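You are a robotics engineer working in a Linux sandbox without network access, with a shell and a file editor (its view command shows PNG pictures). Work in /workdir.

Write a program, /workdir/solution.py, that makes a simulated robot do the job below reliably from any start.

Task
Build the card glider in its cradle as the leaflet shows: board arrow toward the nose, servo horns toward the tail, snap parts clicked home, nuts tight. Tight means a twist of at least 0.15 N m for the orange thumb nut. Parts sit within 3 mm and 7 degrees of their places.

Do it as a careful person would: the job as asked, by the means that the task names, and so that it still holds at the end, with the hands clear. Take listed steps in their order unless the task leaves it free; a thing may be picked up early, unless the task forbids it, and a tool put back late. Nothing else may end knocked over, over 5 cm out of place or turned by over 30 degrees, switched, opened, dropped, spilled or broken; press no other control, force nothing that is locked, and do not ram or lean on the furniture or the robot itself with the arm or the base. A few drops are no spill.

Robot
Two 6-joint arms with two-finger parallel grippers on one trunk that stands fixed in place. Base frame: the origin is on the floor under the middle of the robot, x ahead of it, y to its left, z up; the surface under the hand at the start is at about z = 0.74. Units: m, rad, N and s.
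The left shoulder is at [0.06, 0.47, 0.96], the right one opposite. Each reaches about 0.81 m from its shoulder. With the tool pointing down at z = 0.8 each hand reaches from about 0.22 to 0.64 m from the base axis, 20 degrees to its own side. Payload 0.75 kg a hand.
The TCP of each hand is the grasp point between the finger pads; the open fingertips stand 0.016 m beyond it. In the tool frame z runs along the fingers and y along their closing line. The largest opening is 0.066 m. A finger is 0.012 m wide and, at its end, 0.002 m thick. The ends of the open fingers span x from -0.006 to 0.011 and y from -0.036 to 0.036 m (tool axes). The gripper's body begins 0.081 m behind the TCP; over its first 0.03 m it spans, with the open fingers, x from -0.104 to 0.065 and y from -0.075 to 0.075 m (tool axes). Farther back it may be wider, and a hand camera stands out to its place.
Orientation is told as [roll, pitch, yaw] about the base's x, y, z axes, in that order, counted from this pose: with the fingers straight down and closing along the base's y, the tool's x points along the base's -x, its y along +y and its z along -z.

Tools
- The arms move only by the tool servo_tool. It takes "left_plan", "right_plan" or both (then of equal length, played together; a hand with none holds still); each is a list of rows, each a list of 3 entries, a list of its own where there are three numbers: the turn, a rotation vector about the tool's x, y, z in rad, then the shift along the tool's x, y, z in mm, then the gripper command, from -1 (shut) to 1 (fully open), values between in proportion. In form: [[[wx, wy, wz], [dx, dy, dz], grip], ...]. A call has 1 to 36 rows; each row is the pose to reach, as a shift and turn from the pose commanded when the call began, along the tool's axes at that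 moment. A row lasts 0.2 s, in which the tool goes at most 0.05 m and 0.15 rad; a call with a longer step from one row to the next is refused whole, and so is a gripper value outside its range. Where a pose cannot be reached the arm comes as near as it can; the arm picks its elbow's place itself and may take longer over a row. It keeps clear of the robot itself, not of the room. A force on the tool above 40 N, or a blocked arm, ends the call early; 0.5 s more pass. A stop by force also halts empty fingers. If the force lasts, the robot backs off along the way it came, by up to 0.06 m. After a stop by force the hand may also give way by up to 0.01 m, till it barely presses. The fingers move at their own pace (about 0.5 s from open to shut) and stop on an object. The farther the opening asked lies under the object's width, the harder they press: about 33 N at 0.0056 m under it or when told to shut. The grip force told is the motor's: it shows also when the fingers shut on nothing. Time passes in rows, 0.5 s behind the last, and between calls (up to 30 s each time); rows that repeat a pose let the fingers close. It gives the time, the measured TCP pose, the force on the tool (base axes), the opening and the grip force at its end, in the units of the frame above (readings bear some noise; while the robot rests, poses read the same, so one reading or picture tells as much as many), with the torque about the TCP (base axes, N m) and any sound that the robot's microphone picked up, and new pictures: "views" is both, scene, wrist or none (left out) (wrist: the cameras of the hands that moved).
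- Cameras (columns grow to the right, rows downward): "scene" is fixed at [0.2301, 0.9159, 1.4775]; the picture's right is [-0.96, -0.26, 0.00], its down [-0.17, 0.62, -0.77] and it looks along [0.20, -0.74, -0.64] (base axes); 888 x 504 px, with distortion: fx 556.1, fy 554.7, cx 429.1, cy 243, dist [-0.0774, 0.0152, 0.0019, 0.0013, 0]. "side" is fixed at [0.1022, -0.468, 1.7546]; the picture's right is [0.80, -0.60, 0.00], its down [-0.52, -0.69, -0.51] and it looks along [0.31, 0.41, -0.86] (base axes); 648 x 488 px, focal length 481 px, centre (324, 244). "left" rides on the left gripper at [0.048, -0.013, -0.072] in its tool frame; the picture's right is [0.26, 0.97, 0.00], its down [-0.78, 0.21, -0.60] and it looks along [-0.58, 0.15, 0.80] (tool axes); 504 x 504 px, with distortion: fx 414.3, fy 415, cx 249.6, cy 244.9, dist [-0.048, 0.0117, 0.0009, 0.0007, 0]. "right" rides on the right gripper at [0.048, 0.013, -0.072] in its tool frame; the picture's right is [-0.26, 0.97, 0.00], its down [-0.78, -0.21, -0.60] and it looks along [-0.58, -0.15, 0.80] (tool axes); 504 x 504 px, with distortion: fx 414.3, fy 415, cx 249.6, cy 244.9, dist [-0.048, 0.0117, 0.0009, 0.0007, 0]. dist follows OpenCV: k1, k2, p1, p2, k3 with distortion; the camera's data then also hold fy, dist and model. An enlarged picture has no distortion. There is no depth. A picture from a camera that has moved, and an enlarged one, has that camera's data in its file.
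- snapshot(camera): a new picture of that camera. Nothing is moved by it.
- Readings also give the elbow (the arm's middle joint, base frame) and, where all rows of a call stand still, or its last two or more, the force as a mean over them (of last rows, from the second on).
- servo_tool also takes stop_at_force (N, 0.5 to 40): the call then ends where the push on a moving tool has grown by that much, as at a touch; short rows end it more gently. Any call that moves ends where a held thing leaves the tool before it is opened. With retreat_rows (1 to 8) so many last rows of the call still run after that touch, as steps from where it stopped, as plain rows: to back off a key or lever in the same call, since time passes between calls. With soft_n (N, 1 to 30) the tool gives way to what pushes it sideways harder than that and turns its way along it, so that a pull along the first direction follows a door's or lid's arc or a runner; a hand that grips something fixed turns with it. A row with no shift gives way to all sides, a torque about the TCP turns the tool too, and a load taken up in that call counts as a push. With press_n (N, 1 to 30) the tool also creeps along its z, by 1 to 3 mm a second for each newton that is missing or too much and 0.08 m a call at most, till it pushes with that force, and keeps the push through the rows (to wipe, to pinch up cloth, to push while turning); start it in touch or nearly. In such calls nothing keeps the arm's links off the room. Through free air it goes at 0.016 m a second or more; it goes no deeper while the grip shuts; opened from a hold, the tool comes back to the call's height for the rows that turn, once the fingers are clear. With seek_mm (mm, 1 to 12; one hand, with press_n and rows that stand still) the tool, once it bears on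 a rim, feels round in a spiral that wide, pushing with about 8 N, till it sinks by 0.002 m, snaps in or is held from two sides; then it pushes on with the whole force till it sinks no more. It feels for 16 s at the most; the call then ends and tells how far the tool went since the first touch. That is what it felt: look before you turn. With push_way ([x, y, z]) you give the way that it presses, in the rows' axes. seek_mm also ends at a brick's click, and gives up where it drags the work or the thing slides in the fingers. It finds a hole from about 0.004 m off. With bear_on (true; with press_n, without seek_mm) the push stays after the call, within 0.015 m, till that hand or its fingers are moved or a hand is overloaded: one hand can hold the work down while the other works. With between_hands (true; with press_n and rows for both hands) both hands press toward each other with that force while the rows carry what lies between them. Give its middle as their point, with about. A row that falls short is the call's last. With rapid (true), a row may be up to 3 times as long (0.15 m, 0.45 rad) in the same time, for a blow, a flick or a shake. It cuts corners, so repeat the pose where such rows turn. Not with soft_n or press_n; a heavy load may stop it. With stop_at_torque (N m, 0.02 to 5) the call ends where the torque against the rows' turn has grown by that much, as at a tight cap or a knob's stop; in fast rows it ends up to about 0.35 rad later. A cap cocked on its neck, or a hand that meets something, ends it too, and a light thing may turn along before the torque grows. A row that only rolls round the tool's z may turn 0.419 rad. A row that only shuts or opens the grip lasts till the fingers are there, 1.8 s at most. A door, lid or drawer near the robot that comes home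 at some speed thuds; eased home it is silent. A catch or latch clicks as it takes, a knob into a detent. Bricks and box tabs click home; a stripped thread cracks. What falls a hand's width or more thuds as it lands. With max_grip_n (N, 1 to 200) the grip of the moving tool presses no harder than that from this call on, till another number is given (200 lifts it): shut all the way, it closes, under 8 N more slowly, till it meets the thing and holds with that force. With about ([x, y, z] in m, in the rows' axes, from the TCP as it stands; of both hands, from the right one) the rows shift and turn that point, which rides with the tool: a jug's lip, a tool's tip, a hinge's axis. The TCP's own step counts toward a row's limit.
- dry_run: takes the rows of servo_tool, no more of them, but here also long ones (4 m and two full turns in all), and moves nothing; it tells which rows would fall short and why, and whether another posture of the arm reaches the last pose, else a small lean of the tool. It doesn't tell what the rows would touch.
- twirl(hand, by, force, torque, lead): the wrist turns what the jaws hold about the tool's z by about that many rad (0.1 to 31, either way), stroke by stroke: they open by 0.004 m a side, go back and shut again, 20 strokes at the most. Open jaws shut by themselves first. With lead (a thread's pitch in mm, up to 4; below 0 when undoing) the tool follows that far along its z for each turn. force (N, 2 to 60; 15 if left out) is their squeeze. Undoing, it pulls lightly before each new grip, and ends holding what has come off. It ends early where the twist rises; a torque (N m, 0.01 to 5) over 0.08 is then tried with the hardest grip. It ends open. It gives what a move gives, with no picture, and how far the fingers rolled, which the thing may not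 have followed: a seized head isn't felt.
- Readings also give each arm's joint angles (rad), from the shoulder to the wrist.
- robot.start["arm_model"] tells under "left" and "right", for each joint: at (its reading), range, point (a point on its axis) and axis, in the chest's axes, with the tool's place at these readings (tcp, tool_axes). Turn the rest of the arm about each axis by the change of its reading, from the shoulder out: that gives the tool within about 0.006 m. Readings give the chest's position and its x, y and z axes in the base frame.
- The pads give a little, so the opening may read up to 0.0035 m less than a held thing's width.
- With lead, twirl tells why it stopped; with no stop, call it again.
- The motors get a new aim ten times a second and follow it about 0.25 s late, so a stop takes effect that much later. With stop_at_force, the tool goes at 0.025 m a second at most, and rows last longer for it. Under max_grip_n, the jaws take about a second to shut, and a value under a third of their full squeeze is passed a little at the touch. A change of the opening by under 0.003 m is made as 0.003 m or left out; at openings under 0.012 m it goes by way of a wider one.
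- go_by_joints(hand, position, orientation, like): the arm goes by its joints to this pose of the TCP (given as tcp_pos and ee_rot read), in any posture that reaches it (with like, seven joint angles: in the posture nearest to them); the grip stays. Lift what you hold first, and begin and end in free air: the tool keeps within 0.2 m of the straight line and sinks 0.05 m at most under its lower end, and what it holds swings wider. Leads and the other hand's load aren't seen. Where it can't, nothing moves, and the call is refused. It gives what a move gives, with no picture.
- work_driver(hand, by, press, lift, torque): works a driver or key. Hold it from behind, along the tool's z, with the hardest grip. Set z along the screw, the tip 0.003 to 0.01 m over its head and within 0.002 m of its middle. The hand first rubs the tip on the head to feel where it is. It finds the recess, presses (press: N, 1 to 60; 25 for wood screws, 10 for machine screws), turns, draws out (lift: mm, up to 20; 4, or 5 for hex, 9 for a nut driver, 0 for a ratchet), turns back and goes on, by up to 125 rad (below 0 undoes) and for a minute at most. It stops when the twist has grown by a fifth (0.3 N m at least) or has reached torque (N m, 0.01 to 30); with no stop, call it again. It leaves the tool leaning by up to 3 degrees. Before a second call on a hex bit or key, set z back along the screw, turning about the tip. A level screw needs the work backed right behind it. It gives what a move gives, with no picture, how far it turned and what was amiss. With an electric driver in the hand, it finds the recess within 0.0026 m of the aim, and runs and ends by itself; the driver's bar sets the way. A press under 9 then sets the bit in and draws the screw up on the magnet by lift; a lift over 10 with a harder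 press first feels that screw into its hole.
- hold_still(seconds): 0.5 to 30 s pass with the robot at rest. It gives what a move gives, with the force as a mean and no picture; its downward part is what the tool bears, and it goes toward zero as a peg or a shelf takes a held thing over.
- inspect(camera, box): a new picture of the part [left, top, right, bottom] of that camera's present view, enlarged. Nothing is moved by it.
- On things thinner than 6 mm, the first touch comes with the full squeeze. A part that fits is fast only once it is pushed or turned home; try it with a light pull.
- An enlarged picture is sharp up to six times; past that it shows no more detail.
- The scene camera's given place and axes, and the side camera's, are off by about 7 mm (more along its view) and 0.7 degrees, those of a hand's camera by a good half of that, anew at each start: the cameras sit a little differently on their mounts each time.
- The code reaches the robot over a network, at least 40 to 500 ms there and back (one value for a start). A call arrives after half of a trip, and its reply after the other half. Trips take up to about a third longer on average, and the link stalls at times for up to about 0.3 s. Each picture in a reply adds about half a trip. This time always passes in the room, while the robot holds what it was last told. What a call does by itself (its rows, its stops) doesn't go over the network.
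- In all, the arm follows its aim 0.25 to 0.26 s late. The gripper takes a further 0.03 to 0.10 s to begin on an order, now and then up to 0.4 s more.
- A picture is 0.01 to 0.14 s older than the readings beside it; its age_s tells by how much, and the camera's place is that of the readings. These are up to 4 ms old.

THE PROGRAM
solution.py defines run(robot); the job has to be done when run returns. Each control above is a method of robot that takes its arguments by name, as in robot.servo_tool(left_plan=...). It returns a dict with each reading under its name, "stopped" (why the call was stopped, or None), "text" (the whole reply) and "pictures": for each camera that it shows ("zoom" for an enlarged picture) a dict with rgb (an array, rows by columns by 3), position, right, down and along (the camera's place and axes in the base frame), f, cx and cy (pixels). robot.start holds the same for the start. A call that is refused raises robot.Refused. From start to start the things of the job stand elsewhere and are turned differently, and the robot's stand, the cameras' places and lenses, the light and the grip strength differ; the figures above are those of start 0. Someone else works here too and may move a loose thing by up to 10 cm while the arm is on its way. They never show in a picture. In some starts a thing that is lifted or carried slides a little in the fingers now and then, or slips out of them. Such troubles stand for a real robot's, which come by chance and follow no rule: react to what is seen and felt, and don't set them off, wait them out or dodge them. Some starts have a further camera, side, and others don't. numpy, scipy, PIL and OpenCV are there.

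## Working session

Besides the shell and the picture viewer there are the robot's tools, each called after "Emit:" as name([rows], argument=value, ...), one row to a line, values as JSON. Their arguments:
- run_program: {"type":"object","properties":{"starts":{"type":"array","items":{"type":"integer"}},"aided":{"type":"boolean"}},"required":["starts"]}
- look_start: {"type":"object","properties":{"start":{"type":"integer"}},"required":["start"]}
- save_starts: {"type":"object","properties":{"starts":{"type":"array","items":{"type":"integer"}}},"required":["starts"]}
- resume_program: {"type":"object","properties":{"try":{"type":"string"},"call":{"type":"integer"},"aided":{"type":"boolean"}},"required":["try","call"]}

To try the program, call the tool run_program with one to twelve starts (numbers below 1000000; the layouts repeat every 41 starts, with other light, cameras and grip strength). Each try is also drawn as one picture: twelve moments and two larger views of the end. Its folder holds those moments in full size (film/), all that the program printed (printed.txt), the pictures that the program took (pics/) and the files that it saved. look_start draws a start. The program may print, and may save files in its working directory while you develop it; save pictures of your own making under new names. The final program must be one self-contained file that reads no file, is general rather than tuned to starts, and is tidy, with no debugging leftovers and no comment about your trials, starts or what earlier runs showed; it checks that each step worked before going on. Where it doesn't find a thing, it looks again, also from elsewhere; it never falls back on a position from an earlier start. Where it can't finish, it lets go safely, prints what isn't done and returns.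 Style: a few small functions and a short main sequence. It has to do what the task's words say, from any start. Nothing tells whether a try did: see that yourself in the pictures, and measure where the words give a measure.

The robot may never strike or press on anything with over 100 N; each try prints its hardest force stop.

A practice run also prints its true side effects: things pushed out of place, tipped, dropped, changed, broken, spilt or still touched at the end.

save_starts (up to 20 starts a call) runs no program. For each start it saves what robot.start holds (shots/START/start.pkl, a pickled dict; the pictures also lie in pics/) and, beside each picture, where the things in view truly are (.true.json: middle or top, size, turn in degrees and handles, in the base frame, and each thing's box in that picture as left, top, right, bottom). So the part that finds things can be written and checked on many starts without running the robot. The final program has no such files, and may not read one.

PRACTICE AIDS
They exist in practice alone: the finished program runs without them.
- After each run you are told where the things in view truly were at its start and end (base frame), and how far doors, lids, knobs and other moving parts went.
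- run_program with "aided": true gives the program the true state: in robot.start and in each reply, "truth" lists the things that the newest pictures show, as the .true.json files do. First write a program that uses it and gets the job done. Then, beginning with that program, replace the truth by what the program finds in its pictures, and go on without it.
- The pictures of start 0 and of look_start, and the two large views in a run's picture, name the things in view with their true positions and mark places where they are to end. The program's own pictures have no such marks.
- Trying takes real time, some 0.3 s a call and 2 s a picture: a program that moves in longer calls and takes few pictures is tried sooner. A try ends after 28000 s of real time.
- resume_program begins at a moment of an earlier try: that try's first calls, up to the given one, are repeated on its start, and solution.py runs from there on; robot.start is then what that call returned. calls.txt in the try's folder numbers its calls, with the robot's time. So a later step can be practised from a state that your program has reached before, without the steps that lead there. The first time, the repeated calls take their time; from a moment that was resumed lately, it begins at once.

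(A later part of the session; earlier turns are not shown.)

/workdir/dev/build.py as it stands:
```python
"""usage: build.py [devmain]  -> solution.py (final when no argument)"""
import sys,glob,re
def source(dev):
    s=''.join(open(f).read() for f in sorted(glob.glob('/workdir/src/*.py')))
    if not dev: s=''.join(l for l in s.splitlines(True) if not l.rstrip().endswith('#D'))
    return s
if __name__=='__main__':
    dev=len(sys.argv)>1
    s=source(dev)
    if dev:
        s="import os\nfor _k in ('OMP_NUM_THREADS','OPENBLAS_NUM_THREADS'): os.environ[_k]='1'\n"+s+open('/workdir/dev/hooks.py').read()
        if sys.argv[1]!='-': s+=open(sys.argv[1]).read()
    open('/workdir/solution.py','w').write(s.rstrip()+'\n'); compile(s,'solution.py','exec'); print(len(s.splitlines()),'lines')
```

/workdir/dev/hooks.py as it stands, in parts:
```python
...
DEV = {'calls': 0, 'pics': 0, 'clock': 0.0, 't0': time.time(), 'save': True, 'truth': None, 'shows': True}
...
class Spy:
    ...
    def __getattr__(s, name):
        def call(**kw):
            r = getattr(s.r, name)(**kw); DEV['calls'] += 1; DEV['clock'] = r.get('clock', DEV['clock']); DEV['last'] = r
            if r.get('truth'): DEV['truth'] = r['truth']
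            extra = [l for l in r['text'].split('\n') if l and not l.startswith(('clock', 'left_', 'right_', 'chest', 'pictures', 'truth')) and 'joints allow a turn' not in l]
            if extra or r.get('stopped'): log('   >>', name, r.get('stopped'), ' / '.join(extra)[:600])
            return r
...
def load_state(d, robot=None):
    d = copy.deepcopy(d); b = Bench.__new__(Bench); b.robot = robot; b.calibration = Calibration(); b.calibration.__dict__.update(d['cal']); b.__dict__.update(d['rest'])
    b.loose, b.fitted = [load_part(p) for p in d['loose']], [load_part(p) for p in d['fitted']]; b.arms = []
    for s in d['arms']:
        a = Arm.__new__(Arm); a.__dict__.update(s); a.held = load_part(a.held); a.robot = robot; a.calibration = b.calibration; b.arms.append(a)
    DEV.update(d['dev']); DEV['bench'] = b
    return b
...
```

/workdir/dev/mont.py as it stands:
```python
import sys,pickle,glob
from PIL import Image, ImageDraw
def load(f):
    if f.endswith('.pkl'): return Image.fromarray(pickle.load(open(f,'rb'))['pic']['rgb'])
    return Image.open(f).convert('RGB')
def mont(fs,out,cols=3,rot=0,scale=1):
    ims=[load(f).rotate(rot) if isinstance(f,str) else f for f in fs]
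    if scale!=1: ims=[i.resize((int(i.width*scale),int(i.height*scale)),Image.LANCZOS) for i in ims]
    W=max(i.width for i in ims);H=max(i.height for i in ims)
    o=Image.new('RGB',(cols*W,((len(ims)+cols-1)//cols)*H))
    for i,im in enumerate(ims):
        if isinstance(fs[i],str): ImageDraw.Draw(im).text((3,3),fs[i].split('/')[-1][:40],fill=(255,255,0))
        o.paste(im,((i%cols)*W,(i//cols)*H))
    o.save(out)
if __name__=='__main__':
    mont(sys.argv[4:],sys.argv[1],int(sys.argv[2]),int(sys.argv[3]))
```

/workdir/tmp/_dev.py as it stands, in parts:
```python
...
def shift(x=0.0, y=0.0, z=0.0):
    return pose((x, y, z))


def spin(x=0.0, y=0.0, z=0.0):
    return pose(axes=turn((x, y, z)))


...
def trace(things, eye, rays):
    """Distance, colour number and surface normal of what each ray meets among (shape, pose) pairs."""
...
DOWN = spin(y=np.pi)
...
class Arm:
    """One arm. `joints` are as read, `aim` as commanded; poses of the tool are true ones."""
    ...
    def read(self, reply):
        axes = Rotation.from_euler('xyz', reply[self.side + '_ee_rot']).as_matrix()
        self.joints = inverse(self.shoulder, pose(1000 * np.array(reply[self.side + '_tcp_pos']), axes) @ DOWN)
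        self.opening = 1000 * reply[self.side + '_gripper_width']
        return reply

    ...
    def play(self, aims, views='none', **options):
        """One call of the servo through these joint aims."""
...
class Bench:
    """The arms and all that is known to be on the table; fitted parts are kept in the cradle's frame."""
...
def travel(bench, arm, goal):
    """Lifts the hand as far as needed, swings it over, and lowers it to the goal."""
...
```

```bash
cd /workdir; sed -n '/CHECKPOINT/,$p' runs/011_start3/log.txt | cut -c1-260; sed -n '/CHECKPOINT/,$p' runs/011_start0/log.txt | cut -c1-360
```

```text
  47 p020   137s CHECKPOINT board real 212 cpu 58
  48 p020   139s swing right False 0 38.16
  49 p020   142s swing left False 0 36.79
  51 p021   147s again board 0.79 [5.79 5.64 -1.56 | -0.12 -0.12 -0.45]
  55 p022   153s again board 0.77 [0.21 0.27 0.26 | -0.23 0.29 -0.03]
  59 p022   159s at grasp [-1.11 1.83 0.07 | -0.37 -0.18 0.13]
  60 p022   160s shut 38.90 40
  62 p023   162s held board 0.69 550 [-1.05 0.18 0.69 | -0.34 -0.48 0.14]
  62 p023   162s swing left False 35 10.00
  66 p024   174s cradle left 0.71 821 [-0.28 -0.30 0.42 | -0.08 -0.09 -0.22] prior 1.97
  66 p024   174s held board 0.72 550 [0.05 -0.01 -0.11 | 0.10 0.05 0.01]
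  66 p024   174s OFF [0.11 3.19 26.16 | 0.88 -0.00 0.75]
  71 p024   182s settled [0.05 -1.39 1.53 | 0.50 0.02 0.30]
  72 p025   183s cradle left 0.67 832 [-0.18 -0.41 0.09 | -0.03 -0.02 -0.20] prior 1.86
  72 p025   183s held board 0.74 550 [-0.09 0.01 0.06 | -0.03 -0.02 -0.01]
  72 p025   183s OFF [-1.49 0.39 8.84 | 0.01 0.52 -0.23]
  77 p025   190s settled [1.99 1.08 -2.26 | -0.16 0.18 -0.13]
  78 p026   191s cradle left 0.68 874 [-0.37 -0.33 0.29 | -0.09 -0.02 -0.13] prior 1.82
  78 p026   191s held board 0.72 550 [-0.04 -0.01 0.06 | -0.06 -0.12 -0.01]
  78 p026   191s OFF [1.21 1.69 12.86 | 0.35 -0.13 0.07]
  83 p026   198s settled [1.87 1.03 -2.69 | 0.00 0.07 0.01]
  84 p027   198s cradle left 0.67 871 [-0.43 -0.20 0.40 | -0.05 -0.08 -0.02] prior 1.80
  84 p027   198s held board 0.71 550 [-0.03 -0.01 0.05 | -0.04 -0.12 -0.07]
  84 p027   198s OFF [1.33 1.67 13.49 | 0.15 -0.01 -0.18]
  89 p027   206s settled [-2.28 -2.26 1.44 | 0.57 -0.63 -0.09]
  90 p028   207s cradle left 0.67 842 [-0.32 -0.20 0.18 | -0.02 -0.06 -0.11] prior 1.79
  90 p028   207s held board 0.73 549 [0.08 -0.03 -0.20 | 0.20 0.31 0.08]
  90 p028   207s OFF [-2.19 -2.07 8.82 | -0.97 0.34 0.31]
  95 p028   214s settled [2.25 3.90 -3.23 | -0.65 0.32 0.03]
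  95 p028   214s CHECKPOINT lined up real 336 cpu 67
  95 p028   214s before [3.94 1.84 13.80 | 0.32 -0.64 -0.11] F [-2.5  2.4  2.7] w 38.9
  96 p028   231s    >> servo_tool None the left tool went since the first touch: [0.0012, -0.0013, -0.0008]
  96 p028   231s pushed [6.32 4.12 6.30 | 1.55 -1.30 -1.16] F [ 7.5 -8.8 12.1] w 38.9
  97 p029   232s cradle left 0.57 790 [0.47 0.60 -0.10 | -0.09 0.13 -0.30] prior 1.78
  97 p029   232s held board 0.74 543 [0.05 0.02 0.58 | -0.12 1.43 -0.04]
  97 p029   232s SEATED [5.39 3.12 7.10 | 0.18 -1.34 -0.99]
  98 p029   235s opened [3.65 1.15 0.16 | 0.63 -0.75 -1.19] F [ 0.  -0.2  3.5] w 43.9
  99 p029   236s lifted [-2.57 -4.07 21.43 | -0.95 1.02 -0.40] F [ 1.3 -2.5 -8.1] w 43.9
 100 p029   237s resynced [-3.44 -5.18 17.86 | -1.24 1.19 -0.34] F [ 1.4 -0.6  3.6] w 43.9
 102 p030   239s cradle left 0.64 980 [-0.71 0.19 0.05 | -0.11 -0.11 -0.01] prior 1.77
 102 p030   239s FINAL 0.16 [-0.23 3.03 -0.31 | -1.91 -1.85 -0.02]
 102 p030   239s CHECKPOINT receiver real 393 cpu 69
 103 p030   241s swing left False 35 7.74
 107 p031   253s again receiver 0.61 [-4.15 -9.09 -0.67 | -0.14 -0.00 -0.50]
 111 p032   259s again receiver 0.65 [-0.91 -0.12 -2.21 | 0.35 0.47 -0.35]
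 115 p032   264s at grasp [-1.20 1.62 1.20 | -0.08 -0.21 0.16]
 116 p032   266s shut 18.80 20
 118 p033   268s held receiver 0.68 229 [-1.21 0.14 1.25 | -0.01 -0.10 0.09]
 118 p033   268s swing left False 70 11.65
 122 p034   280s cradle left 0.59 791 [-0.11 0.58 0.26 | 0.10 -0.49 0.12] prior 1.79
 122 p034   280s held receiver 0.58 229 [0.03 0.10 -0.12 | -0.68 -0.11 -0.02]
 122 p034   280s OFF [-2.31 0.05 27.02 | -0.65 -0.58 -0.13]
 127 p034   287s settled [-1.10 -1.88 0.51 | 0.28 -0.23 0.02]
 128 p035   288s cradle left 0.61 666 [-0.37 0.36 0.18 | 0.04 -0.34 0.11] prior 1.80
 128 p035   288s held receiver 0.51 229 [0.50 0.10 0.17 | -0.53 2.08 -0.47]
 128 p035   288s OFF [1.86 1.65 8.77 | 2.25 -0.77 -0.41]
 129 p035   290s settled [0.05 -0.14 0.01 | 0.01 -0.24 -0.04]
 130 p036   291s cradle left 0.61 710 [-0.10 0.27 0.20 | 0.23 -0.32 0.06] prior 1.79
 130 p036   291s held receiver 0.52 229 [-0.19 -0.04 -0.01 | 0.16 -0.70 0.13]
 130 p036   291s OFF [0.27 -0.29 9.63 | -0.28 0.16 0.19]
 135 p036   298s settled [0.55 0.77 0.65 | -0.06 0.38 0.14]
 136 p037   299s cradle left 0.63 696 [-0.36 0.38 0.00 | 0.23 -0.24 0.14] prior 1.78
 136 p037   299s held receiver 0.54 229 [-0.21 0.03 0.05 | -0.12 -0.70 0.07]
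 136 p037   299s OFF [-1.09 -1.05 9.19 | -1.07 -0.01 -0.12]
 137 p037   301s settled [0.01 0.16 -0.12 | -0.08 -0.04 0.17]
 138 p038   302s cradle left 0.62 699 [-0.17 0.42 0.17 | 0.15 -0.33 0.07] prior 1.77
 138 p038   302s held receiver 0.52 229 [0.29 0.02 0.01 | -0.18 1.07 -0.14]
 138 p038   302s OFF [-0.31 0.71 9.47 | 1.04 -0.13 -0.27]
 143 p038   309s settled [-1.32 -2.09 0.88 | 0.30 -0.20 -0.33]
 143 p038   309s CHECKPOINT lined up real 512 cpu 77
 143 p038   309s before [2.04 1.18 8.37 | 0.21 -0.25 0.37] F [-3.3  4.3  1.5] w 18.8
 144 p038   327s    >> servo_tool None the left tool went since the first touch: [0.0001, -0.0003, -0.0003]
 144 p038   327s pushed [-0.67 0.13 -0.43 | -0.40 0.17 -0.54] F [ 6.2 -6.5 11.1] w 18.8
 145 p039   328s cradle left 0.58 635 [0.15 0.05 -0.79 | 0.06 0.12 -0.10] prior 1.78
 145 p039   328s held receiver 0.61 205 [-0.33 0.01 -0.02 | -0.07 -0.90 0.07]
 145 p039   328s SEATED [-0.21 -0.49 0.24 | -1.49 0.58 -0.35]
 146 p039   330s opened [-1.20 0.40 -0.49 | -0.71 0.25 -1.25] F [ 1.7 -1.6  8.8] w 23.8
 147 p039   331s lifted [5.92 8.68 19.66 | 1.59 -1.61 0.05] F [ 1.5 -1.8 -8.3] w 23.8
 148 p039   332s resynced [6.58 10.05 16.55 | 1.88 -1.89 0.02] F [ 0.4 -2.   3.8] w 23.8
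 150 p040   334s cradle left 0.28 1023 [-0.14 -0.68 -0.77 | -0.12 -0.13 0.01] prior 1.76
 150 p040   334s   cradle not taken
 150 p040   334s FINAL 0.60 [3.61 1.34 4.26 | 0.23 2.74 0.06]
 150 p040   334s CHECKPOINT battery real 566 cpu 79
 151 p040   336s swing left False 35 -2.27
 153 p040   343s swing right False 0 46.82
 155 p041   347s again battery 0.63 [-5.17 10.77 -0.74 | 0.26 -0.02 0.85]
 158 p042   351s again battery 0.71 [-0.22 -0.93 -0.84 | -0.45 0.15 -0.13]
 160 p042   355s at grasp [-0.04 0.05 0.77 | 0.28 0.25 -0.28]
 161 p042   356s shut 29.00 30
 163 p043   359s held battery 0.53 336 [0.18 -0.13 0.92 | 0.32 0.33 -0.15]
 163 p043   359s swing right False 70 9.00
 165 p044   364s cradle right 0.27 267 [0.65 2.81 0.72 | 0.31 0.09 0.14] prior 2.10
 165 p044   364s   cradle not taken
 165 p044   364s held battery 0.51 336 [-0.23 0.01 0.01 | -0.10 -0.16 -0.05]
 165 p044   364s OFF [-1.69 -2.36 22.41 | -0.12 -0.20 0.39]
 170 p044   371s settled [-4.51 -1.10 -1.01 | 0.09 -0.11 0.39]
 171 p045   372s cradle right 0.41 281 [0.61 -1.02 2.89 | -0.37 0.08 0.40] prior 2.10
 171 p045   372s   cradle not taken
 171 p045   372s held battery 0.46 336 [0.05 -0.03 0.02 | 0.14 0.11 0.05]
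 171 p045   372s OFF [0.85 3.58 12.87 | 0.23 0.31 -0.21]
 176 p045   378s settled [-0.49 -0.94 0.93 | -0.06 0.01 0.03]
 177 p046   379s cradle right 0.30 328 [0.63 0.30 2.05 | 0.14 0.11 0.15] prior 2.10
 177 p046   379s   cradle not taken
 177 p046   379s held battery 0.43 297 [-0.48 -0.01 -0.31 | 0.03 -1.07 -0.07]
 177 p046   379s OFF [1.16 0.49 7.74 | -1.14 0.02 0.01]
 182 p046   386s settled [0.38 -0.13 0.85 | -0.09 0.28 -0.02]
 183 p047   387s cradle right 0.29 345 [-0.20 0.32 2.11 | 0.30 0.29 0.09] prior 2.10
 183 p047   387s   cradle not taken
 183 p047   387s held battery 0.40 297 [0.14 0.02 0.14 | 0.01 0.34 0.07]
 183 p047   387s OFF [0.25 0.17 8.77 | 0.06 0.03 0.13]
 183 p047   387s CHECKPOINT lined up real 662 cpu 85
 183 p047   387s before [0.25 0.17 8.77 | 0.06 0.03 0.13] F [-10.1 -17.1   1.9] w 29.0
 184 p047   392s    >> servo_tool stopped in row 3 (right hand): it sank and bears again, or is held from two sides; the commanded pose is now the measured one the right tool went since the first touch: [0.0057, 0.0004, -0.0051] / stopped in row 3 (right hand)
 184 p047   392s pushed [-0.97 7.08 2.82 | 1.66 0.00 0.16] F [-0.4  0.5  2.6] w 29.0
 185 p048   392s cradle right 0.24 242 [0.59 0.98 0.74 | -0.39 -0.20 0.07] prior 2.11
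 185 p048   392s   cradle not taken
 185 p048   392s held battery 0.38 294 [0.40 0.14 0.32 | -0.31 3.14 0.50]
 185 p048   392s SEATED [-0.72 7.93 3.41 | 4.79 -0.57 0.54]
 186 p048   394s opened [-1.46 7.72 2.63 | 1.67 0.15 0.11] F [5.  6.9 0.4] w 34.0
 187 p048   395s lifted [3.33 7.00 30.72 | 0.86 -1.00 0.03] F [ 1.5  1.9 -7.9] w 34.0
 188 p048   396s resynced [4.93 5.15 25.44 | 0.45 -1.34 -0.08] F [1.7 3.2 3.6] w 34.0
 190 p049   398s cradle right 0.25 460 [1.28 1.27 -0.12 | -0.21 0.20 0.67] prior 2.10
 190 p049   398s   cradle not taken
 190 p049   398s FINAL 0.36 [-0.82 -1.17 4.49 | 3.47 -0.26 0.27]
 190 p049   398s CHECKPOINT  real 685 cpu 86
  48 p020   139s CHECKPOINT board real 215 cpu 58
  49 p020   142s swing right False 0 38.37
  50 p020   144s swing left False 0 26.40
  52 p021   149s again board 0.81 [2.42 -0.91 -0.11 | 0.14 0.44 -0.08]
  54 p022   152s again board 0.82 [-0.11 0.38 0.06 | 0.08 -0.05 -0.06]
  58 p022   158s at grasp [0.57 0.16 0.20 | -0.08 -0.14 0.19]
  59 p022   160s shut 38.80 40
  61 p023   162s held board 0.77 529 [0.35 -0.07 0.90 | -0.18 -0.01 0.12]
  61 p023   162s swing left False 70 10.00
  64 p024   171s cradle left 0.69 771 [0.16 0.63 0.60 | 0.04 0.17 0.04] prior 1.97
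  64 p024   171s held board 0.77 526 [0.13 -0.02 -0.06 | -0.05 0.26 -0.05]
  64 p024   171s OFF [-0.75 -1.32 25.26 | -0.45 0.20 -0.01]
  69 p024   179s settled [1.40 0.37 0.07 | -0.53 -0.05 -0.68]
  70 p025   180s cradle left 0.63 791 [-0.07 0.09 0.32 | 0.15 0.11 -0.00] prior 1.87
  70 p025   180s held board 0.79 525 [-0.00 -0.02 -0.04 | 0.07 0.09 0.06]
  70 p025   180s OFF [0.30 1.93 10.61 | -0.27 -0.74 0.62]
  75 p025   187s settled [0.59 0.10 -0.17 | -0.13 0.25 0.14]
  76 p026   188s cradle left 0.65 768 [0.16 0.32 0.15 | 0.11 0.10 0.09] prior 1.82
  76 p026   188s held board 0.79 525 [0.01 -0.00 -0.01 | 0.04 -0.11 0.00]
  76 p026   188s OFF [-0.06 0.43 10.65 | 0.36 -0.13 -0.26]
  81 p026   195s settled [1.02 0.88 -0.27 | -0.09 0.14 -0.12]
  82 p027   196s cradle left 0.63 768 [-0.00 0.18 0.37 | 0.01 0.12 -0.00] prior 1.80
  82 p027   196s held board 0.78 525 [-0.01 -0.01 0.02 | 0.01 0.02 -0.00]
  82 p027   196s OFF [0.96 1.05 10.58 | 0.19 -0.14 0.17]
  87 p027   203s settled [-0.23 -0.49 0.06 | 0.18 0.02 0.07]
  88 p028   204s cradle left 0.63 763 [0.05 0.07 0.03 | 0.13 0.11 -0.02] prior 1.79
  88 p028   204s held board 0.78 525 [0.00 0.00 0.01 | -0.02 0.02 -0.02]
  88 p028   204s OFF [-0.61 0.07 10.66 | -0.13 0.22 -0.01]
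  93 p028   211s settled [1.41 0.01 -0.79 | -0.08 -0.08 0.07]
  93 p028   211s CHECKPOINT lined up real 336 cpu 66
  93 p028   211s before [-0.01 1.17 11.44 | -0.08 -0.06 -0.09] F [ 0.6 -1.1 -7.5] w 38.8
  94 p028   230s    >> servo_tool None the left tool went since the first touch: [0.0016, -0.0004, -0.0013]
  94 p028   230s pushed [5.65 8.13 6.65 | 3.54 -1.93 3.70] F [1.6 8.1 8.4] w 38.8
  95 p029   230s cradle left 0.61 769 [-0.02 -0.24 0.02 | 0.05 0.18 -0.04] prior 1.78
  95 p029   230s held board 0.77 531 [0.08 -0.01 0.34 | 0.21 2.81 -0.08]
  95 p029   230s SEATED [5.68 8.04 6.99 | 0.80 -2.27 3.54]
  96 p029   233s opened [16.56 -12.04 -4.39 | 2.11 -1.42 2.79] F [2.1 2.5 5.7] w 43.8
  97 p029   234s lifted [16.42 -24.47 18.11 | 0.06 0.19 1.95] F [ 0.9 -1.1 -7.3] w 43.8
  98 p029   235s resynced [15.33 -24.87 14.48 | -0.11 0.47 1.93] F [ 0.  -1.4  3.7] w 43.8
 100 p030   237s cradle left 0.60 838 [-0.38 -0.08 0.02 | 0.12 -0.16 0.20] prior 1.77
 100 p030   237s FINAL 0.13 [-1.66 2.04 -1.64 | 0.57 2.47 -0.64]
 100 p030   237s CHECKPOINT receiver real 391 cpu 69
 101 p030   240s swing left False 35 3.84
 103 p031   245s again receiver 0.68 [2.09 -2.01 0.08 | -0.16 -0.34 0.18]
 104 p031   248s    >> servo_tool stopped in row 4 (left hand): the force on the tool passed its limit at 40 N (the readings are from after the stop); the commanded pose is now the measured one stops so far: 1, the hardest at 40 N / stopped in row 4 (left hand): the force on the tool passed its limit at 40 N (the readings are from after the stop); the comman
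 105 p031   248s    >> go_by_joints None stops so far: 1, the hardest at 40 N
```

```bash
cd /workdir; python - <<'E'
p='dev/hooks.py'; s=open(p).read()
s+='''
_play = Arm.play
TRACE = open('trace.pkl', 'ab') if '/runs/' in os.getcwd() else None
def _traced(self, aims, views='none', **options):
    before, was = self.joints, self.aim; r = _play(self, aims, views, **options)
    if TRACE: pickle.dump({'call': DEV['calls'], 'side': self.side, 'was': was, 'aims': np.array(aims), 'before': before, 'joints': self.joints, 'q': r[self.side + '_joint angles'], 'F': r[self.side + '_force'], 'T': r[self.side + '_ft_torque'], 'clock': r['clock'], 'opt': options, 'w': self.opening, 'tag': DEV.get('tag')}, TRACE); TRACE.flush()
    return r
Arm.play = _traced
def load_trace(run):
    out = []; f = open(f'/workdir/runs/{run}/trace.pkl', 'rb')
    while True:
        try: out.append(pickle.load(f))
        except EOFError: return out
def resume(robot, run, call):
    return load_state(pickle.load(open(f'/workdir/runs/{run}/ck/c{call}.pkl', 'rb')), Spy(robot))
'''
s=s.replace("' / '.join(extra)[:600]","' / '.join(l for l in extra if l != r.get('stopped'))[:400]")
open(p,'w').write(s)
E
cat > dev/m_j.py <<'E'
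def run(robot):
    b = Bench(robot); arm = b.arms[0]; rng = np.random.default_rng(int(1000 * abs(robot.start['left_tcp_pos'][0])))
    travel(b, arm, shift(420, 90, 900) @ spin(z=0.5) @ spin(y=-0.25) @ DOWN)
    d = np.array([4, 14, 9, 4, 5, 4]) / 1000
    DEV['tag'] = 'stair'
    for s in [0.5] * 5 + [0.15] * 8 + [0, 0] + [-0.5] * 3 + [-0.15] * 12 + [0, 0]: arm.play([arm.aim + s * d])
    DEV['tag'] = 'rand'
    for i in range(40):
        step = rng.choice([-1, 1], 6) * (rng.uniform(0, 3.0, 6) * d + 0.002); n = [1, 1, 3, 6][i % 4]
        arm.play(list(np.linspace(arm.aim, arm.aim + step, n + 1)[1:]))
        if i % 8 == 0: arm.play([arm.aim] * 3)
    DEV['tag'] = 'dither'
    for i in range(12):
        c = arm.aim + rng.normal(size=6) * 0.003
        arm.play([c + d * a * (-1) ** k for k, a in enumerate(np.linspace(1.8, 0.6, 10)) for _ in range(1 + i % 2)] + [c])
E
python dev/build.py dev/m_j.py
```

```text
1281 lines
```

Emit:
run_program(starts=[3], aided=true)

```text
start 3: the program ran to its end; ended at 130 s after 91 calls; force stops 0; side effects: none; picture: runs/012_start3/film.png
truly, at the start (base frame, m): glider battery middle [0.625, -0.277, 0.751], turned 135.0 degrees; glider receiver middle [0.578, 0.198, 0.75], turned -148.0 degrees; card tailplane middle [0.351, 0.562, 0.745], turned 87.0 degrees; glider servo middle [0.34, 0.169, 0.757], turned 27.0 degrees; glider servo middle [0.341, 0.279, 0.757], turned -120.0 degrees; glider servo middle [0.58, 0.141, 0.757], turned 19.0 degrees; glider servo middle [0.366, 0.391, 0.757], turned -67.0 degrees; left card wing middle [0.563, -0.056, 0.745], turned -13.0 degrees; right card wing middle [0.423, -0.201, 0.745], turned -6.0 degrees; glider control board middle [0.549, 0.312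, 0.745], turned -152.0 degrees; glider tail boom middle [0.524, 0.444, 0.754], turned 133.0 degrees; card tail fin middle [0.261, 0.382, 0.745], turned -71.0 degrees; glider nose middle [0.364, -0.393, 0.752], turned 158.0 degrees; clear glider hatch middle [0.682, 0.473, 0.751], turned -110.0 degrees; orange thumb nut middle [0.477, -0.342, 0.749], turned 85.0 degrees; orange thumb nut middle [0.547, -0.309, 0.749], turned 143.0 degrees
truly, at the end (base frame, m): glider battery middle [0.625, -0.277, 0.751], turned 135.0 degrees; glider receiver middle [0.578, 0.198, 0.75], turned -148.0 degrees; card tailplane middle [0.351, 0.562, 0.745], turned 87.0 degrees; glider servo middle [0.34, 0.169, 0.757], turned 27.0 degrees; glider servo middle [0.341, 0.279, 0.757], turned -120.0 degrees; glider servo middle [0.58, 0.141, 0.757], turned 19.0 degrees; glider servo middle [0.366, 0.391, 0.757], turned -67.0 degrees; left card wing middle [0.563, -0.056, 0.745], turned -13.0 degrees; right card wing middle [0.423, -0.201, 0.745], turned -6.0 degrees; glider control board middle [0.549, 0.312, 0.745], turned -152.0 degrees; glider tail boom middle [0.524, 0.444, 0.754], turned 133.0 degrees; card tail fin middle [0.261, 0.382, 0.745], turned -71.0 degrees; glider nose middle [0.364, -0.393, 0.752], turned 158.0 degrees; clear glider hatch middle [0.682, 0.473, 0.751], turned -110.0 degrees; orange thumb nut middle [0.477, -0.342, 0.749], turned 85.0 degrees; orange thumb nut middle [0.547, -0.309, 0.749], turned 143.0 degrees
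```

```bash
cd /workdir; cat > tmp/t7.py <<'E'
from env import *
T=load_trace(sys.argv[1]); f=lambda v:' '.join('%6.1f'%x for x in 1000*v)
for t in T:
    print('%-6s %2d'%(t['tag'],len(t['aims'])),'step',f(t['aims'][-1]-t['was']),' moved',f(t['joints']-t['before']),' lag',f(t['joints']-t['aims'][-1]))
E
dev/py tmp/t7.py $(ls runs | tail -1)
```

```text
None   11 step -1086.1 -488.2  713.0    4.8 -257.8 -1083.0  moved -1098.2 -481.7  712.3   19.9 -255.7 -1101.2  lag  -12.1    6.5   -0.7   15.1    2.2  -18.2
None    7 step  145.4  434.4  -69.5  260.4 -421.1 -435.5  moved  144.0  428.6  -67.7  253.8 -411.0 -429.9  lag   -1.4   -5.8    1.8   -6.6   10.1    5.6
stair   1 step    2.0    7.0    4.5    2.0    2.5    2.0  moved    0.6    6.6   -1.4    2.5   -5.4   -5.3  lag   -2.8   -6.2   -4.1   -6.2    2.2   -1.7
stair   1 step    2.0    7.0    4.5    2.0    2.5    2.0  moved    3.7    5.3    0.7   -0.8    3.2    3.3  lag   -1.1   -7.9   -7.9   -8.9    2.9   -0.3
stair   1 step    2.0    7.0    4.5    2.0    2.5    2.0  moved    0.2   12.0    0.6    5.6    2.1    0.3  lag   -2.8   -2.9  -11.8   -5.3    2.5   -2.0
stair   1 step    2.0    7.0    4.5    2.0    2.5    2.0  moved    3.1    7.9    1.6    1.3    3.8    5.2  lag   -1.7   -2.0  -14.6   -6.1    3.9    1.2
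stair   1 step    2.0    7.0    4.5    2.0    2.5    2.0  moved    2.7    7.7    3.0   -1.3    6.3    4.4  lag   -1.0   -1.2  -16.2   -9.3    7.6    3.5
stair   1 step    0.6    2.1    1.3    0.6    0.8    0.6  moved    0.3   -0.2    4.4    0.7   -1.3    0.0  lag   -1.3   -3.6  -13.1   -9.3    5.6    3.0
stair   1 step    0.6    2.1    1.3    0.6    0.8    0.6  moved   -0.6    3.7    3.9    4.0    2.5    0.1  lag   -2.5   -2.0  -10.6   -5.9    7.4    2.5
stair   1 step    0.6    2.1    1.3    0.6    0.8    0.6  moved    0.2   -0.5    2.7    0.2   -2.1   -0.4  lag   -2.9   -4.6   -9.3   -6.3    4.5    1.5
stair   1 step    0.6    2.1    1.3    0.6    0.8    0.6  moved   -0.2    0.3   10.9    1.3   -8.5   -0.5  lag   -3.8   -6.4    0.3   -5.6   -4.7    0.4
stair   1 step    0.6    2.1    1.3    0.6    0.8    0.6  moved   -0.1    1.3   -1.5    2.3    2.0   -0.8  lag   -4.4   -7.3   -2.6   -4.0   -3.5   -1.0
stair   1 step    0.6    2.1    1.3    0.6    0.8    0.6  moved    3.7    4.9    0.5   -1.8   10.5    2.0  lag   -1.3   -4.5   -3.4   -6.4    6.2    0.4
stair   1 step    0.6    2.1    1.3    0.6    0.8    0.6  moved    0.1    0.3    1.2    0.1   -1.5   -0.3  lag   -1.8   -6.3   -3.6   -6.9    4.0   -0.4
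stair   1 step    0.6    2.1    1.3    0.6    0.8    0.6  moved    0.7    3.3    0.1    0.6   -0.5   -0.4  lag   -1.7   -5.0   -4.8   -6.9    2.8   -1.4
stair   1 step    0.0    0.0    0.0    0.0    0.0    0.0  moved    0.0    0.1    0.1    0.0   -0.2   -0.1  lag   -1.7   -4.9   -4.7   -6.8    2.5   -1.5
stair   1 step    0.0    0.0    0.0    0.0    0.0    0.0  moved    0.0    0.1    0.1    0.0   -0.2   -0.1  lag   -1.7   -4.8   -4.6   -6.8    2.3   -1.6
stair   1 step   -2.0   -7.0   -4.5   -2.0   -2.5   -2.0  moved    0.2    0.1   -0.2   -0.2   -1.9    0.3  lag    0.5    2.3   -0.3   -5.0    2.9    0.8
stair   1 step   -2.0   -7.0   -4.5   -2.0   -2.5   -2.0  moved   -1.2    0.2   -2.5    1.7    1.3   -1.3  lag    1.3    9.4    1.7   -1.3    6.8    1.5
stair   1 step   -2.0   -7.0   -4.5   -2.0   -2.5   -2.0  moved   -1.2   -0.1   -3.4   -4.1   -9.0   -2.8  lag    2.1   16.3    2.8   -3.5    0.2    0.7
stair   1 step   -0.6   -2.1   -1.3   -0.6   -0.8   -0.6  moved   -0.3    0.5   -3.0   -0.3    3.0   -1.5  lag    2.4   18.9    1.1   -3.2    4.0   -0.2
stair   1 step   -0.6   -2.1   -1.3   -0.6   -0.8   -0.6  moved   -0.6   -1.2   -4.0   -0.8    1.2    0.9  lag    2.3   19.8   -1.5   -3.4    5.9    1.3
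stair   1 step   -0.6   -2.1   -1.3   -0.6   -0.8   -0.6  moved   -0.2   -1.2    0.8   -1.3   -1.3   -0.6  lag    2.8   20.8    0.6   -4.1    5.4    1.4
stair   1 step   -0.6   -2.1   -1.3   -0.6   -0.8   -0.6  moved   -0.2    0.4   -6.3   -3.2    0.4    0.4  lag    3.2   23.3   -4.3   -6.8    6.6    2.4
stair   1 step   -0.6   -2.1   -1.3   -0.6   -0.8   -0.6  moved   -0.1    0.0   -0.8   -0.1    0.7    0.1  lag    3.7   25.5   -3.8   -6.2    8.1    3.0
stair   1 step   -0.6   -2.1   -1.3   -0.6   -0.8   -0.6  moved   -3.0   -5.0    1.4    1.4   -5.8   -7.4  lag    1.3   22.6   -1.0   -4.2    3.0   -3.8
stair   1 step   -0.6   -2.1   -1.3   -0.6   -0.8   -0.6  moved   -1.7   -0.8    0.4   -0.1   -0.7    0.4  lag    0.2   23.8    0.7   -3.7    3.1   -2.7
stair   1 step   -0.6   -2.1   -1.3   -0.6   -0.8   -0.6  moved    0.3   -3.1   -1.7   -3.1   -0.8    0.5  lag    1.2   22.9    0.4   -6.2    3.0   -1.6
stair   1 step   -0.6   -2.1   -1.3   -0.6   -0.8   -0.6  moved   -0.1   -0.5   -1.2   -0.3   -0.3    0.5  lag    1.7   24.5    0.6   -5.9    3.5   -0.6
stair   1 step   -0.6   -2.1   -1.3   -0.6   -0.8   -0.6  moved    0.2   -2.5   -3.4   -2.0   -0.9    5.2  lag    2.5   24.0   -1.5   -7.3    3.3    5.2
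stair   1 step   -0.6   -2.1   -1.3   -0.6   -0.8   -0.6  moved   -0.2    0.2   -1.5   -0.1    1.3    0.1  lag    2.9   26.4   -1.6   -6.8    5.3    5.9
stair   1 step   -0.6   -2.1   -1.3   -0.6   -0.8   -0.6  moved   -1.1   -3.9    1.7    2.3   -3.4   -3.3  lag    2.3   24.6    1.5   -3.9    2.6    3.2
stair   1 step    0.0    0.0    0.0    0.0    0.0    0.0  moved    0.0   -1.5    1.6   -0.2   -2.1    0.0  lag    2.4   23.1    3.1   -4.1    0.5    3.3
stair   1 step    0.0    0.0    0.0    0.0    0.0    0.0  moved    0.2   -0.1   -0.9   -0.1    0.9    0.4  lag    2.5   23.0    2.2   -4.2    1.4    3.7
rand    1 step   10.8  -36.0    6.9   -2.5    8.6    5.0  moved    6.7  -33.4   -1.2   -3.1    9.5    1.2  lag   -1.6   25.5   -5.9   -4.8    2.3   -0.1
rand    3 step    0.0    0.0    0.0    0.0    0.0    0.0  moved    0.4   -1.8    1.5    0.0    0.7   -1.4  lag   -1.2   23.7   -4.4   -4.8    3.0   -1.6
rand    1 step   -6.6   -9.3  -15.0    3.5   -8.0   -6.5  moved   -3.0   -7.5   -6.1    0.5   -4.1   -4.5  lag    2.5   25.5    4.5   -7.9    7.0    0.4
rand    3 step   -9.7    9.7   11.2    6.5  -11.3    4.6  moved   -9.9   -0.8   -1.8    8.1   -8.9    0.5  lag    2.3   15.1   -8.4   -6.2    9.4   -3.7
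rand    6 step   -9.0  -27.5   17.7   13.6  -11.3    7.9  moved   -6.8  -16.8   16.4   15.1  -13.3    7.8  lag    4.4   25.7   -9.8   -4.8    7.5   -3.8
rand    1 step  -12.2   36.3   22.8   -8.3    5.0  -10.4  moved  -10.8    4.4   22.6   -4.4    0.8    1.1  lag    5.9   -6.1   -9.9   -0.9    3.3    7.7
rand    1 step   -3.7  -12.6  -24.3   -8.6   13.7    6.9  moved   -6.0   -1.2   -8.5   -9.9   13.0   -1.4  lag    3.5    5.3    5.9   -2.2    2.6   -0.6
rand    3 step  -10.9   28.0  -19.2   10.8  -14.8    6.5  moved  -10.1   16.5  -19.8    5.3  -13.3    6.0  lag    4.3   -6.2    5.4   -7.8    4.2   -1.1
rand    6 step   13.7  -31.0    6.2    4.7  -12.7    2.4  moved    9.2    0.4   -4.5    5.6   -6.9    7.4  lag   -0.2   25.2   -5.2   -6.9    9.9    3.8
rand    1 step    5.0   -6.5  -21.6    9.4  -10.5   12.4  moved    3.2   -4.6  -14.6    7.2  -11.3    5.4  lag   -2.0   27.1    1.8   -9.1    9.1   -3.2
rand    3 step    0.0    0.0    0.0    0.0    0.0    0.0  moved    1.7   -1.9   -0.6   -0.9   -2.0    2.6  lag   -0.3   25.1    1.2  -10.0    7.0   -0.6
rand    1 step   -8.7  -38.8   24.2   -5.7  -16.4    7.0  moved   -6.5  -39.7   17.3    2.2  -21.0    1.6  lag    1.9   24.3   -5.7   -2.1    2.4   -6.1
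rand    3 step   -8.2  -41.2  -28.8   -2.2   16.2   10.4  moved   -6.1  -36.7  -22.4   -3.2   17.6   12.7  lag    4.1   28.8    0.7   -3.1    3.7   -3.9
rand    6 step   -6.0    8.1  -11.8   -8.0   -7.3   13.9  moved   -6.9   -4.6   -9.2   -3.3   -7.5   10.7  lag    3.1   16.0    3.4    1.6    3.6   -7.0
rand    1 step   10.2  -34.2   25.0    2.6   10.1  -11.2  moved    4.7  -29.5   18.5   -0.2    0.0    1.1  lag   -2.4   20.7   -3.2   -1.2   -6.5    5.3
rand    1 step    4.9   17.3    4.4   10.2   12.1   -8.8  moved    8.9    1.2   -1.5    1.7   19.0   -6.5  lag    1.6    4.7   -9.1   -9.7    0.5    7.5
rand    3 step   -7.9  -36.4   -7.3    4.0   -7.0   -9.9  moved   -6.7   -8.2   -5.4    7.8    3.5  -15.3  lag    2.8   32.9   -7.1   -6.0   10.9    2.2
rand    6 step   -8.7  -33.6   14.9  -13.1    8.2    7.0  moved   -6.9  -38.4    9.0  -10.5    2.4    5.5  lag    4.6   28.2  -13.0   -3.3    5.1    0.7
rand    1 step    4.6   20.7  -24.8   11.7   -6.0   -8.2  moved    0.3   -1.2   -7.2    6.7   -5.1   -7.5  lag    0.4    6.3    4.6   -8.3    6.1    1.4
rand    3 step    0.0    0.0    0.0    0.0    0.0    0.0  moved   -0.2   -0.4   -2.6    0.8   -0.6   -1.3  lag    0.2    5.8    2.0   -7.5    5.5    0.1
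rand    1 step   -8.2   30.6  -21.1   -4.1   14.5  -10.3  moved   -3.8   17.1  -16.1   -1.4    8.9  -11.8  lag    4.6   -7.8    7.0   -4.8   -0.1   -1.4
rand    3 step   -3.7   18.9    4.5   10.2   -5.7    5.0  moved   -6.3   18.7   -5.2   12.0   -2.0    3.9  lag    1.9   -8.0   -2.6   -3.1    3.6   -2.5
rand    6 step   10.5   13.4  -10.6    4.3  -11.8  -13.6  moved    6.3   15.8   -1.9    2.9   -9.6  -10.0  lag   -2.3   -5.6    6.1   -4.5    5.8    1.1
rand    1 step  -12.8  -25.9   -7.3    7.6  -14.6   -8.5  moved   -5.1    1.7  -11.4    3.3  -13.0   -3.9  lag    5.5   21.9    2.0   -8.9    7.4    5.6
rand    1 step    8.7  -40.8    3.9    2.9  -16.8    7.1  moved    3.7  -36.5    2.0    5.9  -19.7    0.2  lag    0.5   26.2    0.2   -5.9    4.5   -1.3
rand    3 step   -2.5    7.4   22.6   -6.4    8.5   -8.7  moved   -0.9    0.7   12.0   -0.7    4.7   -9.1  lag    2.1   19.5  -10.4   -0.3    0.7   -1.7
rand    6 step   11.6    3.2  -27.1    2.5   -5.8   10.5  moved    9.8   -1.4  -15.3   -5.2    1.0   12.6  lag    0.2   14.9    1.4   -8.0    7.5    0.5
rand    1 step  -12.3   -5.8   -8.3  -12.5    7.5   -8.0  moved   -9.7   -1.2   -0.7   -6.4    1.1  -10.4  lag    2.8   19.5    9.0   -1.8    1.1   -2.0
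rand    3 step    0.0    0.0    0.0    0.0    0.0    0.0  moved    0.3   -1.3    0.3   -2.4   -1.0    0.8  lag    3.1   18.2    9.3   -4.3    0.1   -1.2
rand    1 step    4.2   -6.6   -4.7   -9.4   15.0   12.4  moved    0.7   -3.0   -4.9  -11.1   10.6   15.6  lag   -0.4   21.8    9.1   -6.1   -4.2    2.0
rand    3 step    5.0   23.2   14.5    5.8   -8.5    6.7  moved    5.9   -1.4    1.9    4.5   -3.6    4.5  lag    0.5   -2.8   -3.4   -7.3    0.8   -0.2
rand    6 step   11.5  -20.5   13.5   -4.2    5.0  -13.2  moved   11.4   -0.1    5.6   -1.5    6.0   -8.3  lag    0.5   17.6  -11.3   -4.6    1.7    4.7
rand    1 step    3.6   39.7   -4.4    8.1   -8.2    2.4  moved    1.4   14.3    6.8    3.0   -4.5    0.4  lag   -1.7   -7.8   -0.1   -9.7    5.5    2.8
rand    1 step    6.9    9.8   21.7    6.4   14.9   -4.8  moved    8.8    9.9   17.7    9.3    4.6   -5.2  lag    0.2   -7.7   -4.1   -6.9   -4.8    2.4
rand    3 step   13.2   10.8   23.4   -5.5   16.8    8.0  moved   16.2   11.1   23.0   -5.8   15.5    5.7  lag    3.2   -7.4   -4.5   -7.2   -6.1    0.0
rand    6 step   -7.0   25.2  -26.9  -10.7   12.9  -10.4  moved   -3.9   25.4  -14.1   -6.6   15.8   -1.4  lag    6.3   -7.2    8.3   -3.1   -3.2    8.9
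rand    1 step   -2.9   -8.8  -16.0  -13.0    2.3    4.1  moved   -8.6    0.1  -14.6   -6.1    2.7   -6.0  lag    0.6    1.7    9.6    3.9   -2.8   -1.2
rand    3 step    0.0    0.0    0.0    0.0    0.0    0.0  moved    0.1    0.1   -8.5   -7.2    3.2    1.6  lag    0.8    1.9    1.2   -3.3    0.4    0.4
rand    1 step  -10.6  -19.5   -8.5    3.2   11.1   -7.4  moved   -7.0   -0.8   -0.4   -0.9    3.2   -6.4  lag    4.4   20.6    9.3   -7.4   -7.5    1.4
rand    3 step    2.4  -31.6    7.0    7.0   13.6   12.2  moved   -0.6  -28.1   -7.6    3.7   21.0   11.7  lag    1.4   24.1   -5.3  -10.7   -0.1    0.8
rand    6 step    7.5   42.4    9.7   -9.9  -10.0    2.9  moved    6.1   12.3    4.5   -3.1   -4.6    5.4  lag   -0.0   -6.0  -10.5   -3.9    5.3    3.4
rand    1 step  -10.5  -27.4  -22.3   -6.0   -2.7    3.9  moved   -4.6    2.8  -25.9   -6.6    4.5    4.7  lag    5.8   24.1  -14.1   -4.4   12.4    4.3
rand    1 step   -5.9  -21.2  -12.2    4.6   10.1   -5.0  moved   -9.5  -17.1   -1.4    2.4    3.2   -8.2  lag    2.3   28.2   -3.3   -6.6    5.5    1.1
rand    3 step   -6.6  -30.4  -18.9  -13.2    2.3    3.7  moved   -4.0  -33.2  -12.9  -10.1    1.1    3.0  lag    4.9   25.4    2.7   -3.5    4.3    0.4
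rand    6 step  -12.2   -7.5    7.1    8.0    5.8   -5.7  moved  -13.8  -11.4    0.6    8.3   -0.2   -5.8  lag    3.3   21.6   -3.8   -3.2   -1.6    0.3
dither 11 step    0.3   -1.6   -2.7    1.5    2.3   -5.2  moved   -0.6  -10.0   -1.6   -1.2    8.4   -4.4  lag    2.4   13.2   -2.7   -5.9    4.5    1.1
dither 21 step    1.9   -6.0   -1.1    1.6   -2.9    5.0  moved   -0.6   -8.5   -3.2    4.0   -5.7    5.0  lag   -0.1   10.8   -4.7   -3.5    1.6    1.1
dither 11 step    1.0   -3.5    2.5    3.9   -0.2    3.0  moved    0.9   -2.3    8.7    2.1   -3.2    1.0  lag   -0.2   12.1    1.4   -5.4   -1.3   -0.9
dither 21 step    0.3   -4.3    1.0    2.5   -6.5   -3.2  moved    4.0   -4.8    0.4    3.5   -5.1   -5.5  lag    3.5   11.6    0.9   -4.3    0.1   -3.2
dither 11 step    2.2    5.0    6.4    4.5    1.8    2.1  moved    0.5   -1.3    9.1    4.6    0.8    4.9  lag    1.7    5.3    3.7   -4.3   -0.9   -0.3
dither 21 step    4.0   -0.5    0.2    1.6   -3.2    3.2  moved    5.1    8.1  -16.6    0.5    1.0    2.7  lag    2.8   13.9  -13.1   -5.4    3.4   -0.8
dither 11 step    0.3    1.5    4.4   -2.1   -5.1   -2.8  moved   -1.0    0.5   12.0   -0.2   -4.8   -3.8  lag    1.5   12.9   -5.5   -3.5    3.6   -1.8
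dither 21 step    1.8    3.0   -3.2   -5.1   -5.0    2.5  moved    5.2    2.5    0.9   -8.2  -13.9    7.7  lag    4.9   12.5   -1.5   -6.6   -5.3    3.4
dither 11 step   -6.1    5.0    1.7    0.5    2.5    0.9  moved   -7.4   -1.4    7.0    3.1    5.7    0.6  lag    3.6    6.0    3.7   -4.0   -2.2    3.1
dither 21 step    0.5   -0.7   -2.6    3.5   -0.0   -2.5  moved   -1.3   -1.7   -2.4    3.5    4.7   -9.2  lag    1.8    5.1    3.9   -4.1    2.6   -3.6
dither 11 step    3.0   -1.7    1.4    2.8   -2.3    2.1  moved    1.5    0.7   -0.4    4.4   -6.8    3.4  lag    0.2    7.5    2.1   -2.4   -2.0   -2.2
dither 21 step    7.2    0.4   -0.6    0.5   -0.7    1.0  moved    9.5   -1.7   -4.4   -4.6    4.4    1.4  lag    2.5    5.4   -1.7   -7.5    3.1   -1.9
```

```bash
cd /workdir; ls; ls src dev tmp runs; wc -l src/*.py dev/*.py
```

```text
dev
old
pics
runs
shots
solution.py
src
start0
tmp
dev:
__pycache__
ba0.py
base.py
build.py
c1.py
c2.py
c3.py
c4.py
c5.py
cam.py
drv.py
env.py
fg.py
fg2.py
fg3.py
g1.py
g2.py
g3.py
geo.py
h1.py
hooks.py
lib.py
lib2.py
m_a.py
m_j.py
m_survey.py
mont.py
orth.py
py
st1.py

runs:
003_start0
004_start0
005_start0
006_start0
007_start1
008_start0
008_start1
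009_start0
009_start1
009_start2
009_start3
010_start0
010_start1
010_start2
010_start3
010_start4
010_start5
011_start0
011_start3
012_start3

src:
01_math.py
02_shape.py
03_kit.py
04_see.py
05_arm.py
06_bench.py
07_move.py
08_plan.py
09_work.py

tmp:
_dev.py
a.png
b.png
c.png
c1.txt
cal.pkl
cal2.pkl
d.png
e.png
fus.pkl
fus2.pkl
m.png
m0.png
m1.png
ov
prof
stats.py
t1.py
t2.py
t3.py
t4.py
t5.py
t6.py
t7.py
wh.pkl
    65 src/01_math.py
   162 src/02_shape.py
    93 src/03_kit.py
   189 src/04_see.py
   196 src/05_arm.py
   168 src/06_bench.py
    94 src/07_move.py
   117 src/08_plan.py
    95 src/09_work.py
    30 dev/ba0.py
    50 dev/base.py
    13 dev/build.py
    15 dev/c1.py
    27 dev/c2.py
    28 dev/c3.py
    11 dev/c4.py
    27 dev/c5.py
    17 dev/cam.py
    52 dev/drv.py
    29 dev/env.py
    15 dev/fg.py
    25 dev/fg2.py
    40 dev/fg3.py
     8 dev/g1.py
    25 dev/g2.py
    13 dev/g3.py
   114 dev/geo.py
    28 dev/h1.py
    85 dev/hooks.py
    16 dev/lib.py
    19 dev/lib2.py
    31 dev/m_a.py
    15 dev/m_j.py
     8 dev/m_survey.py
    16 dev/mont.py
    10 dev/orth.py
    14 dev/st1.py
  1960 total
```

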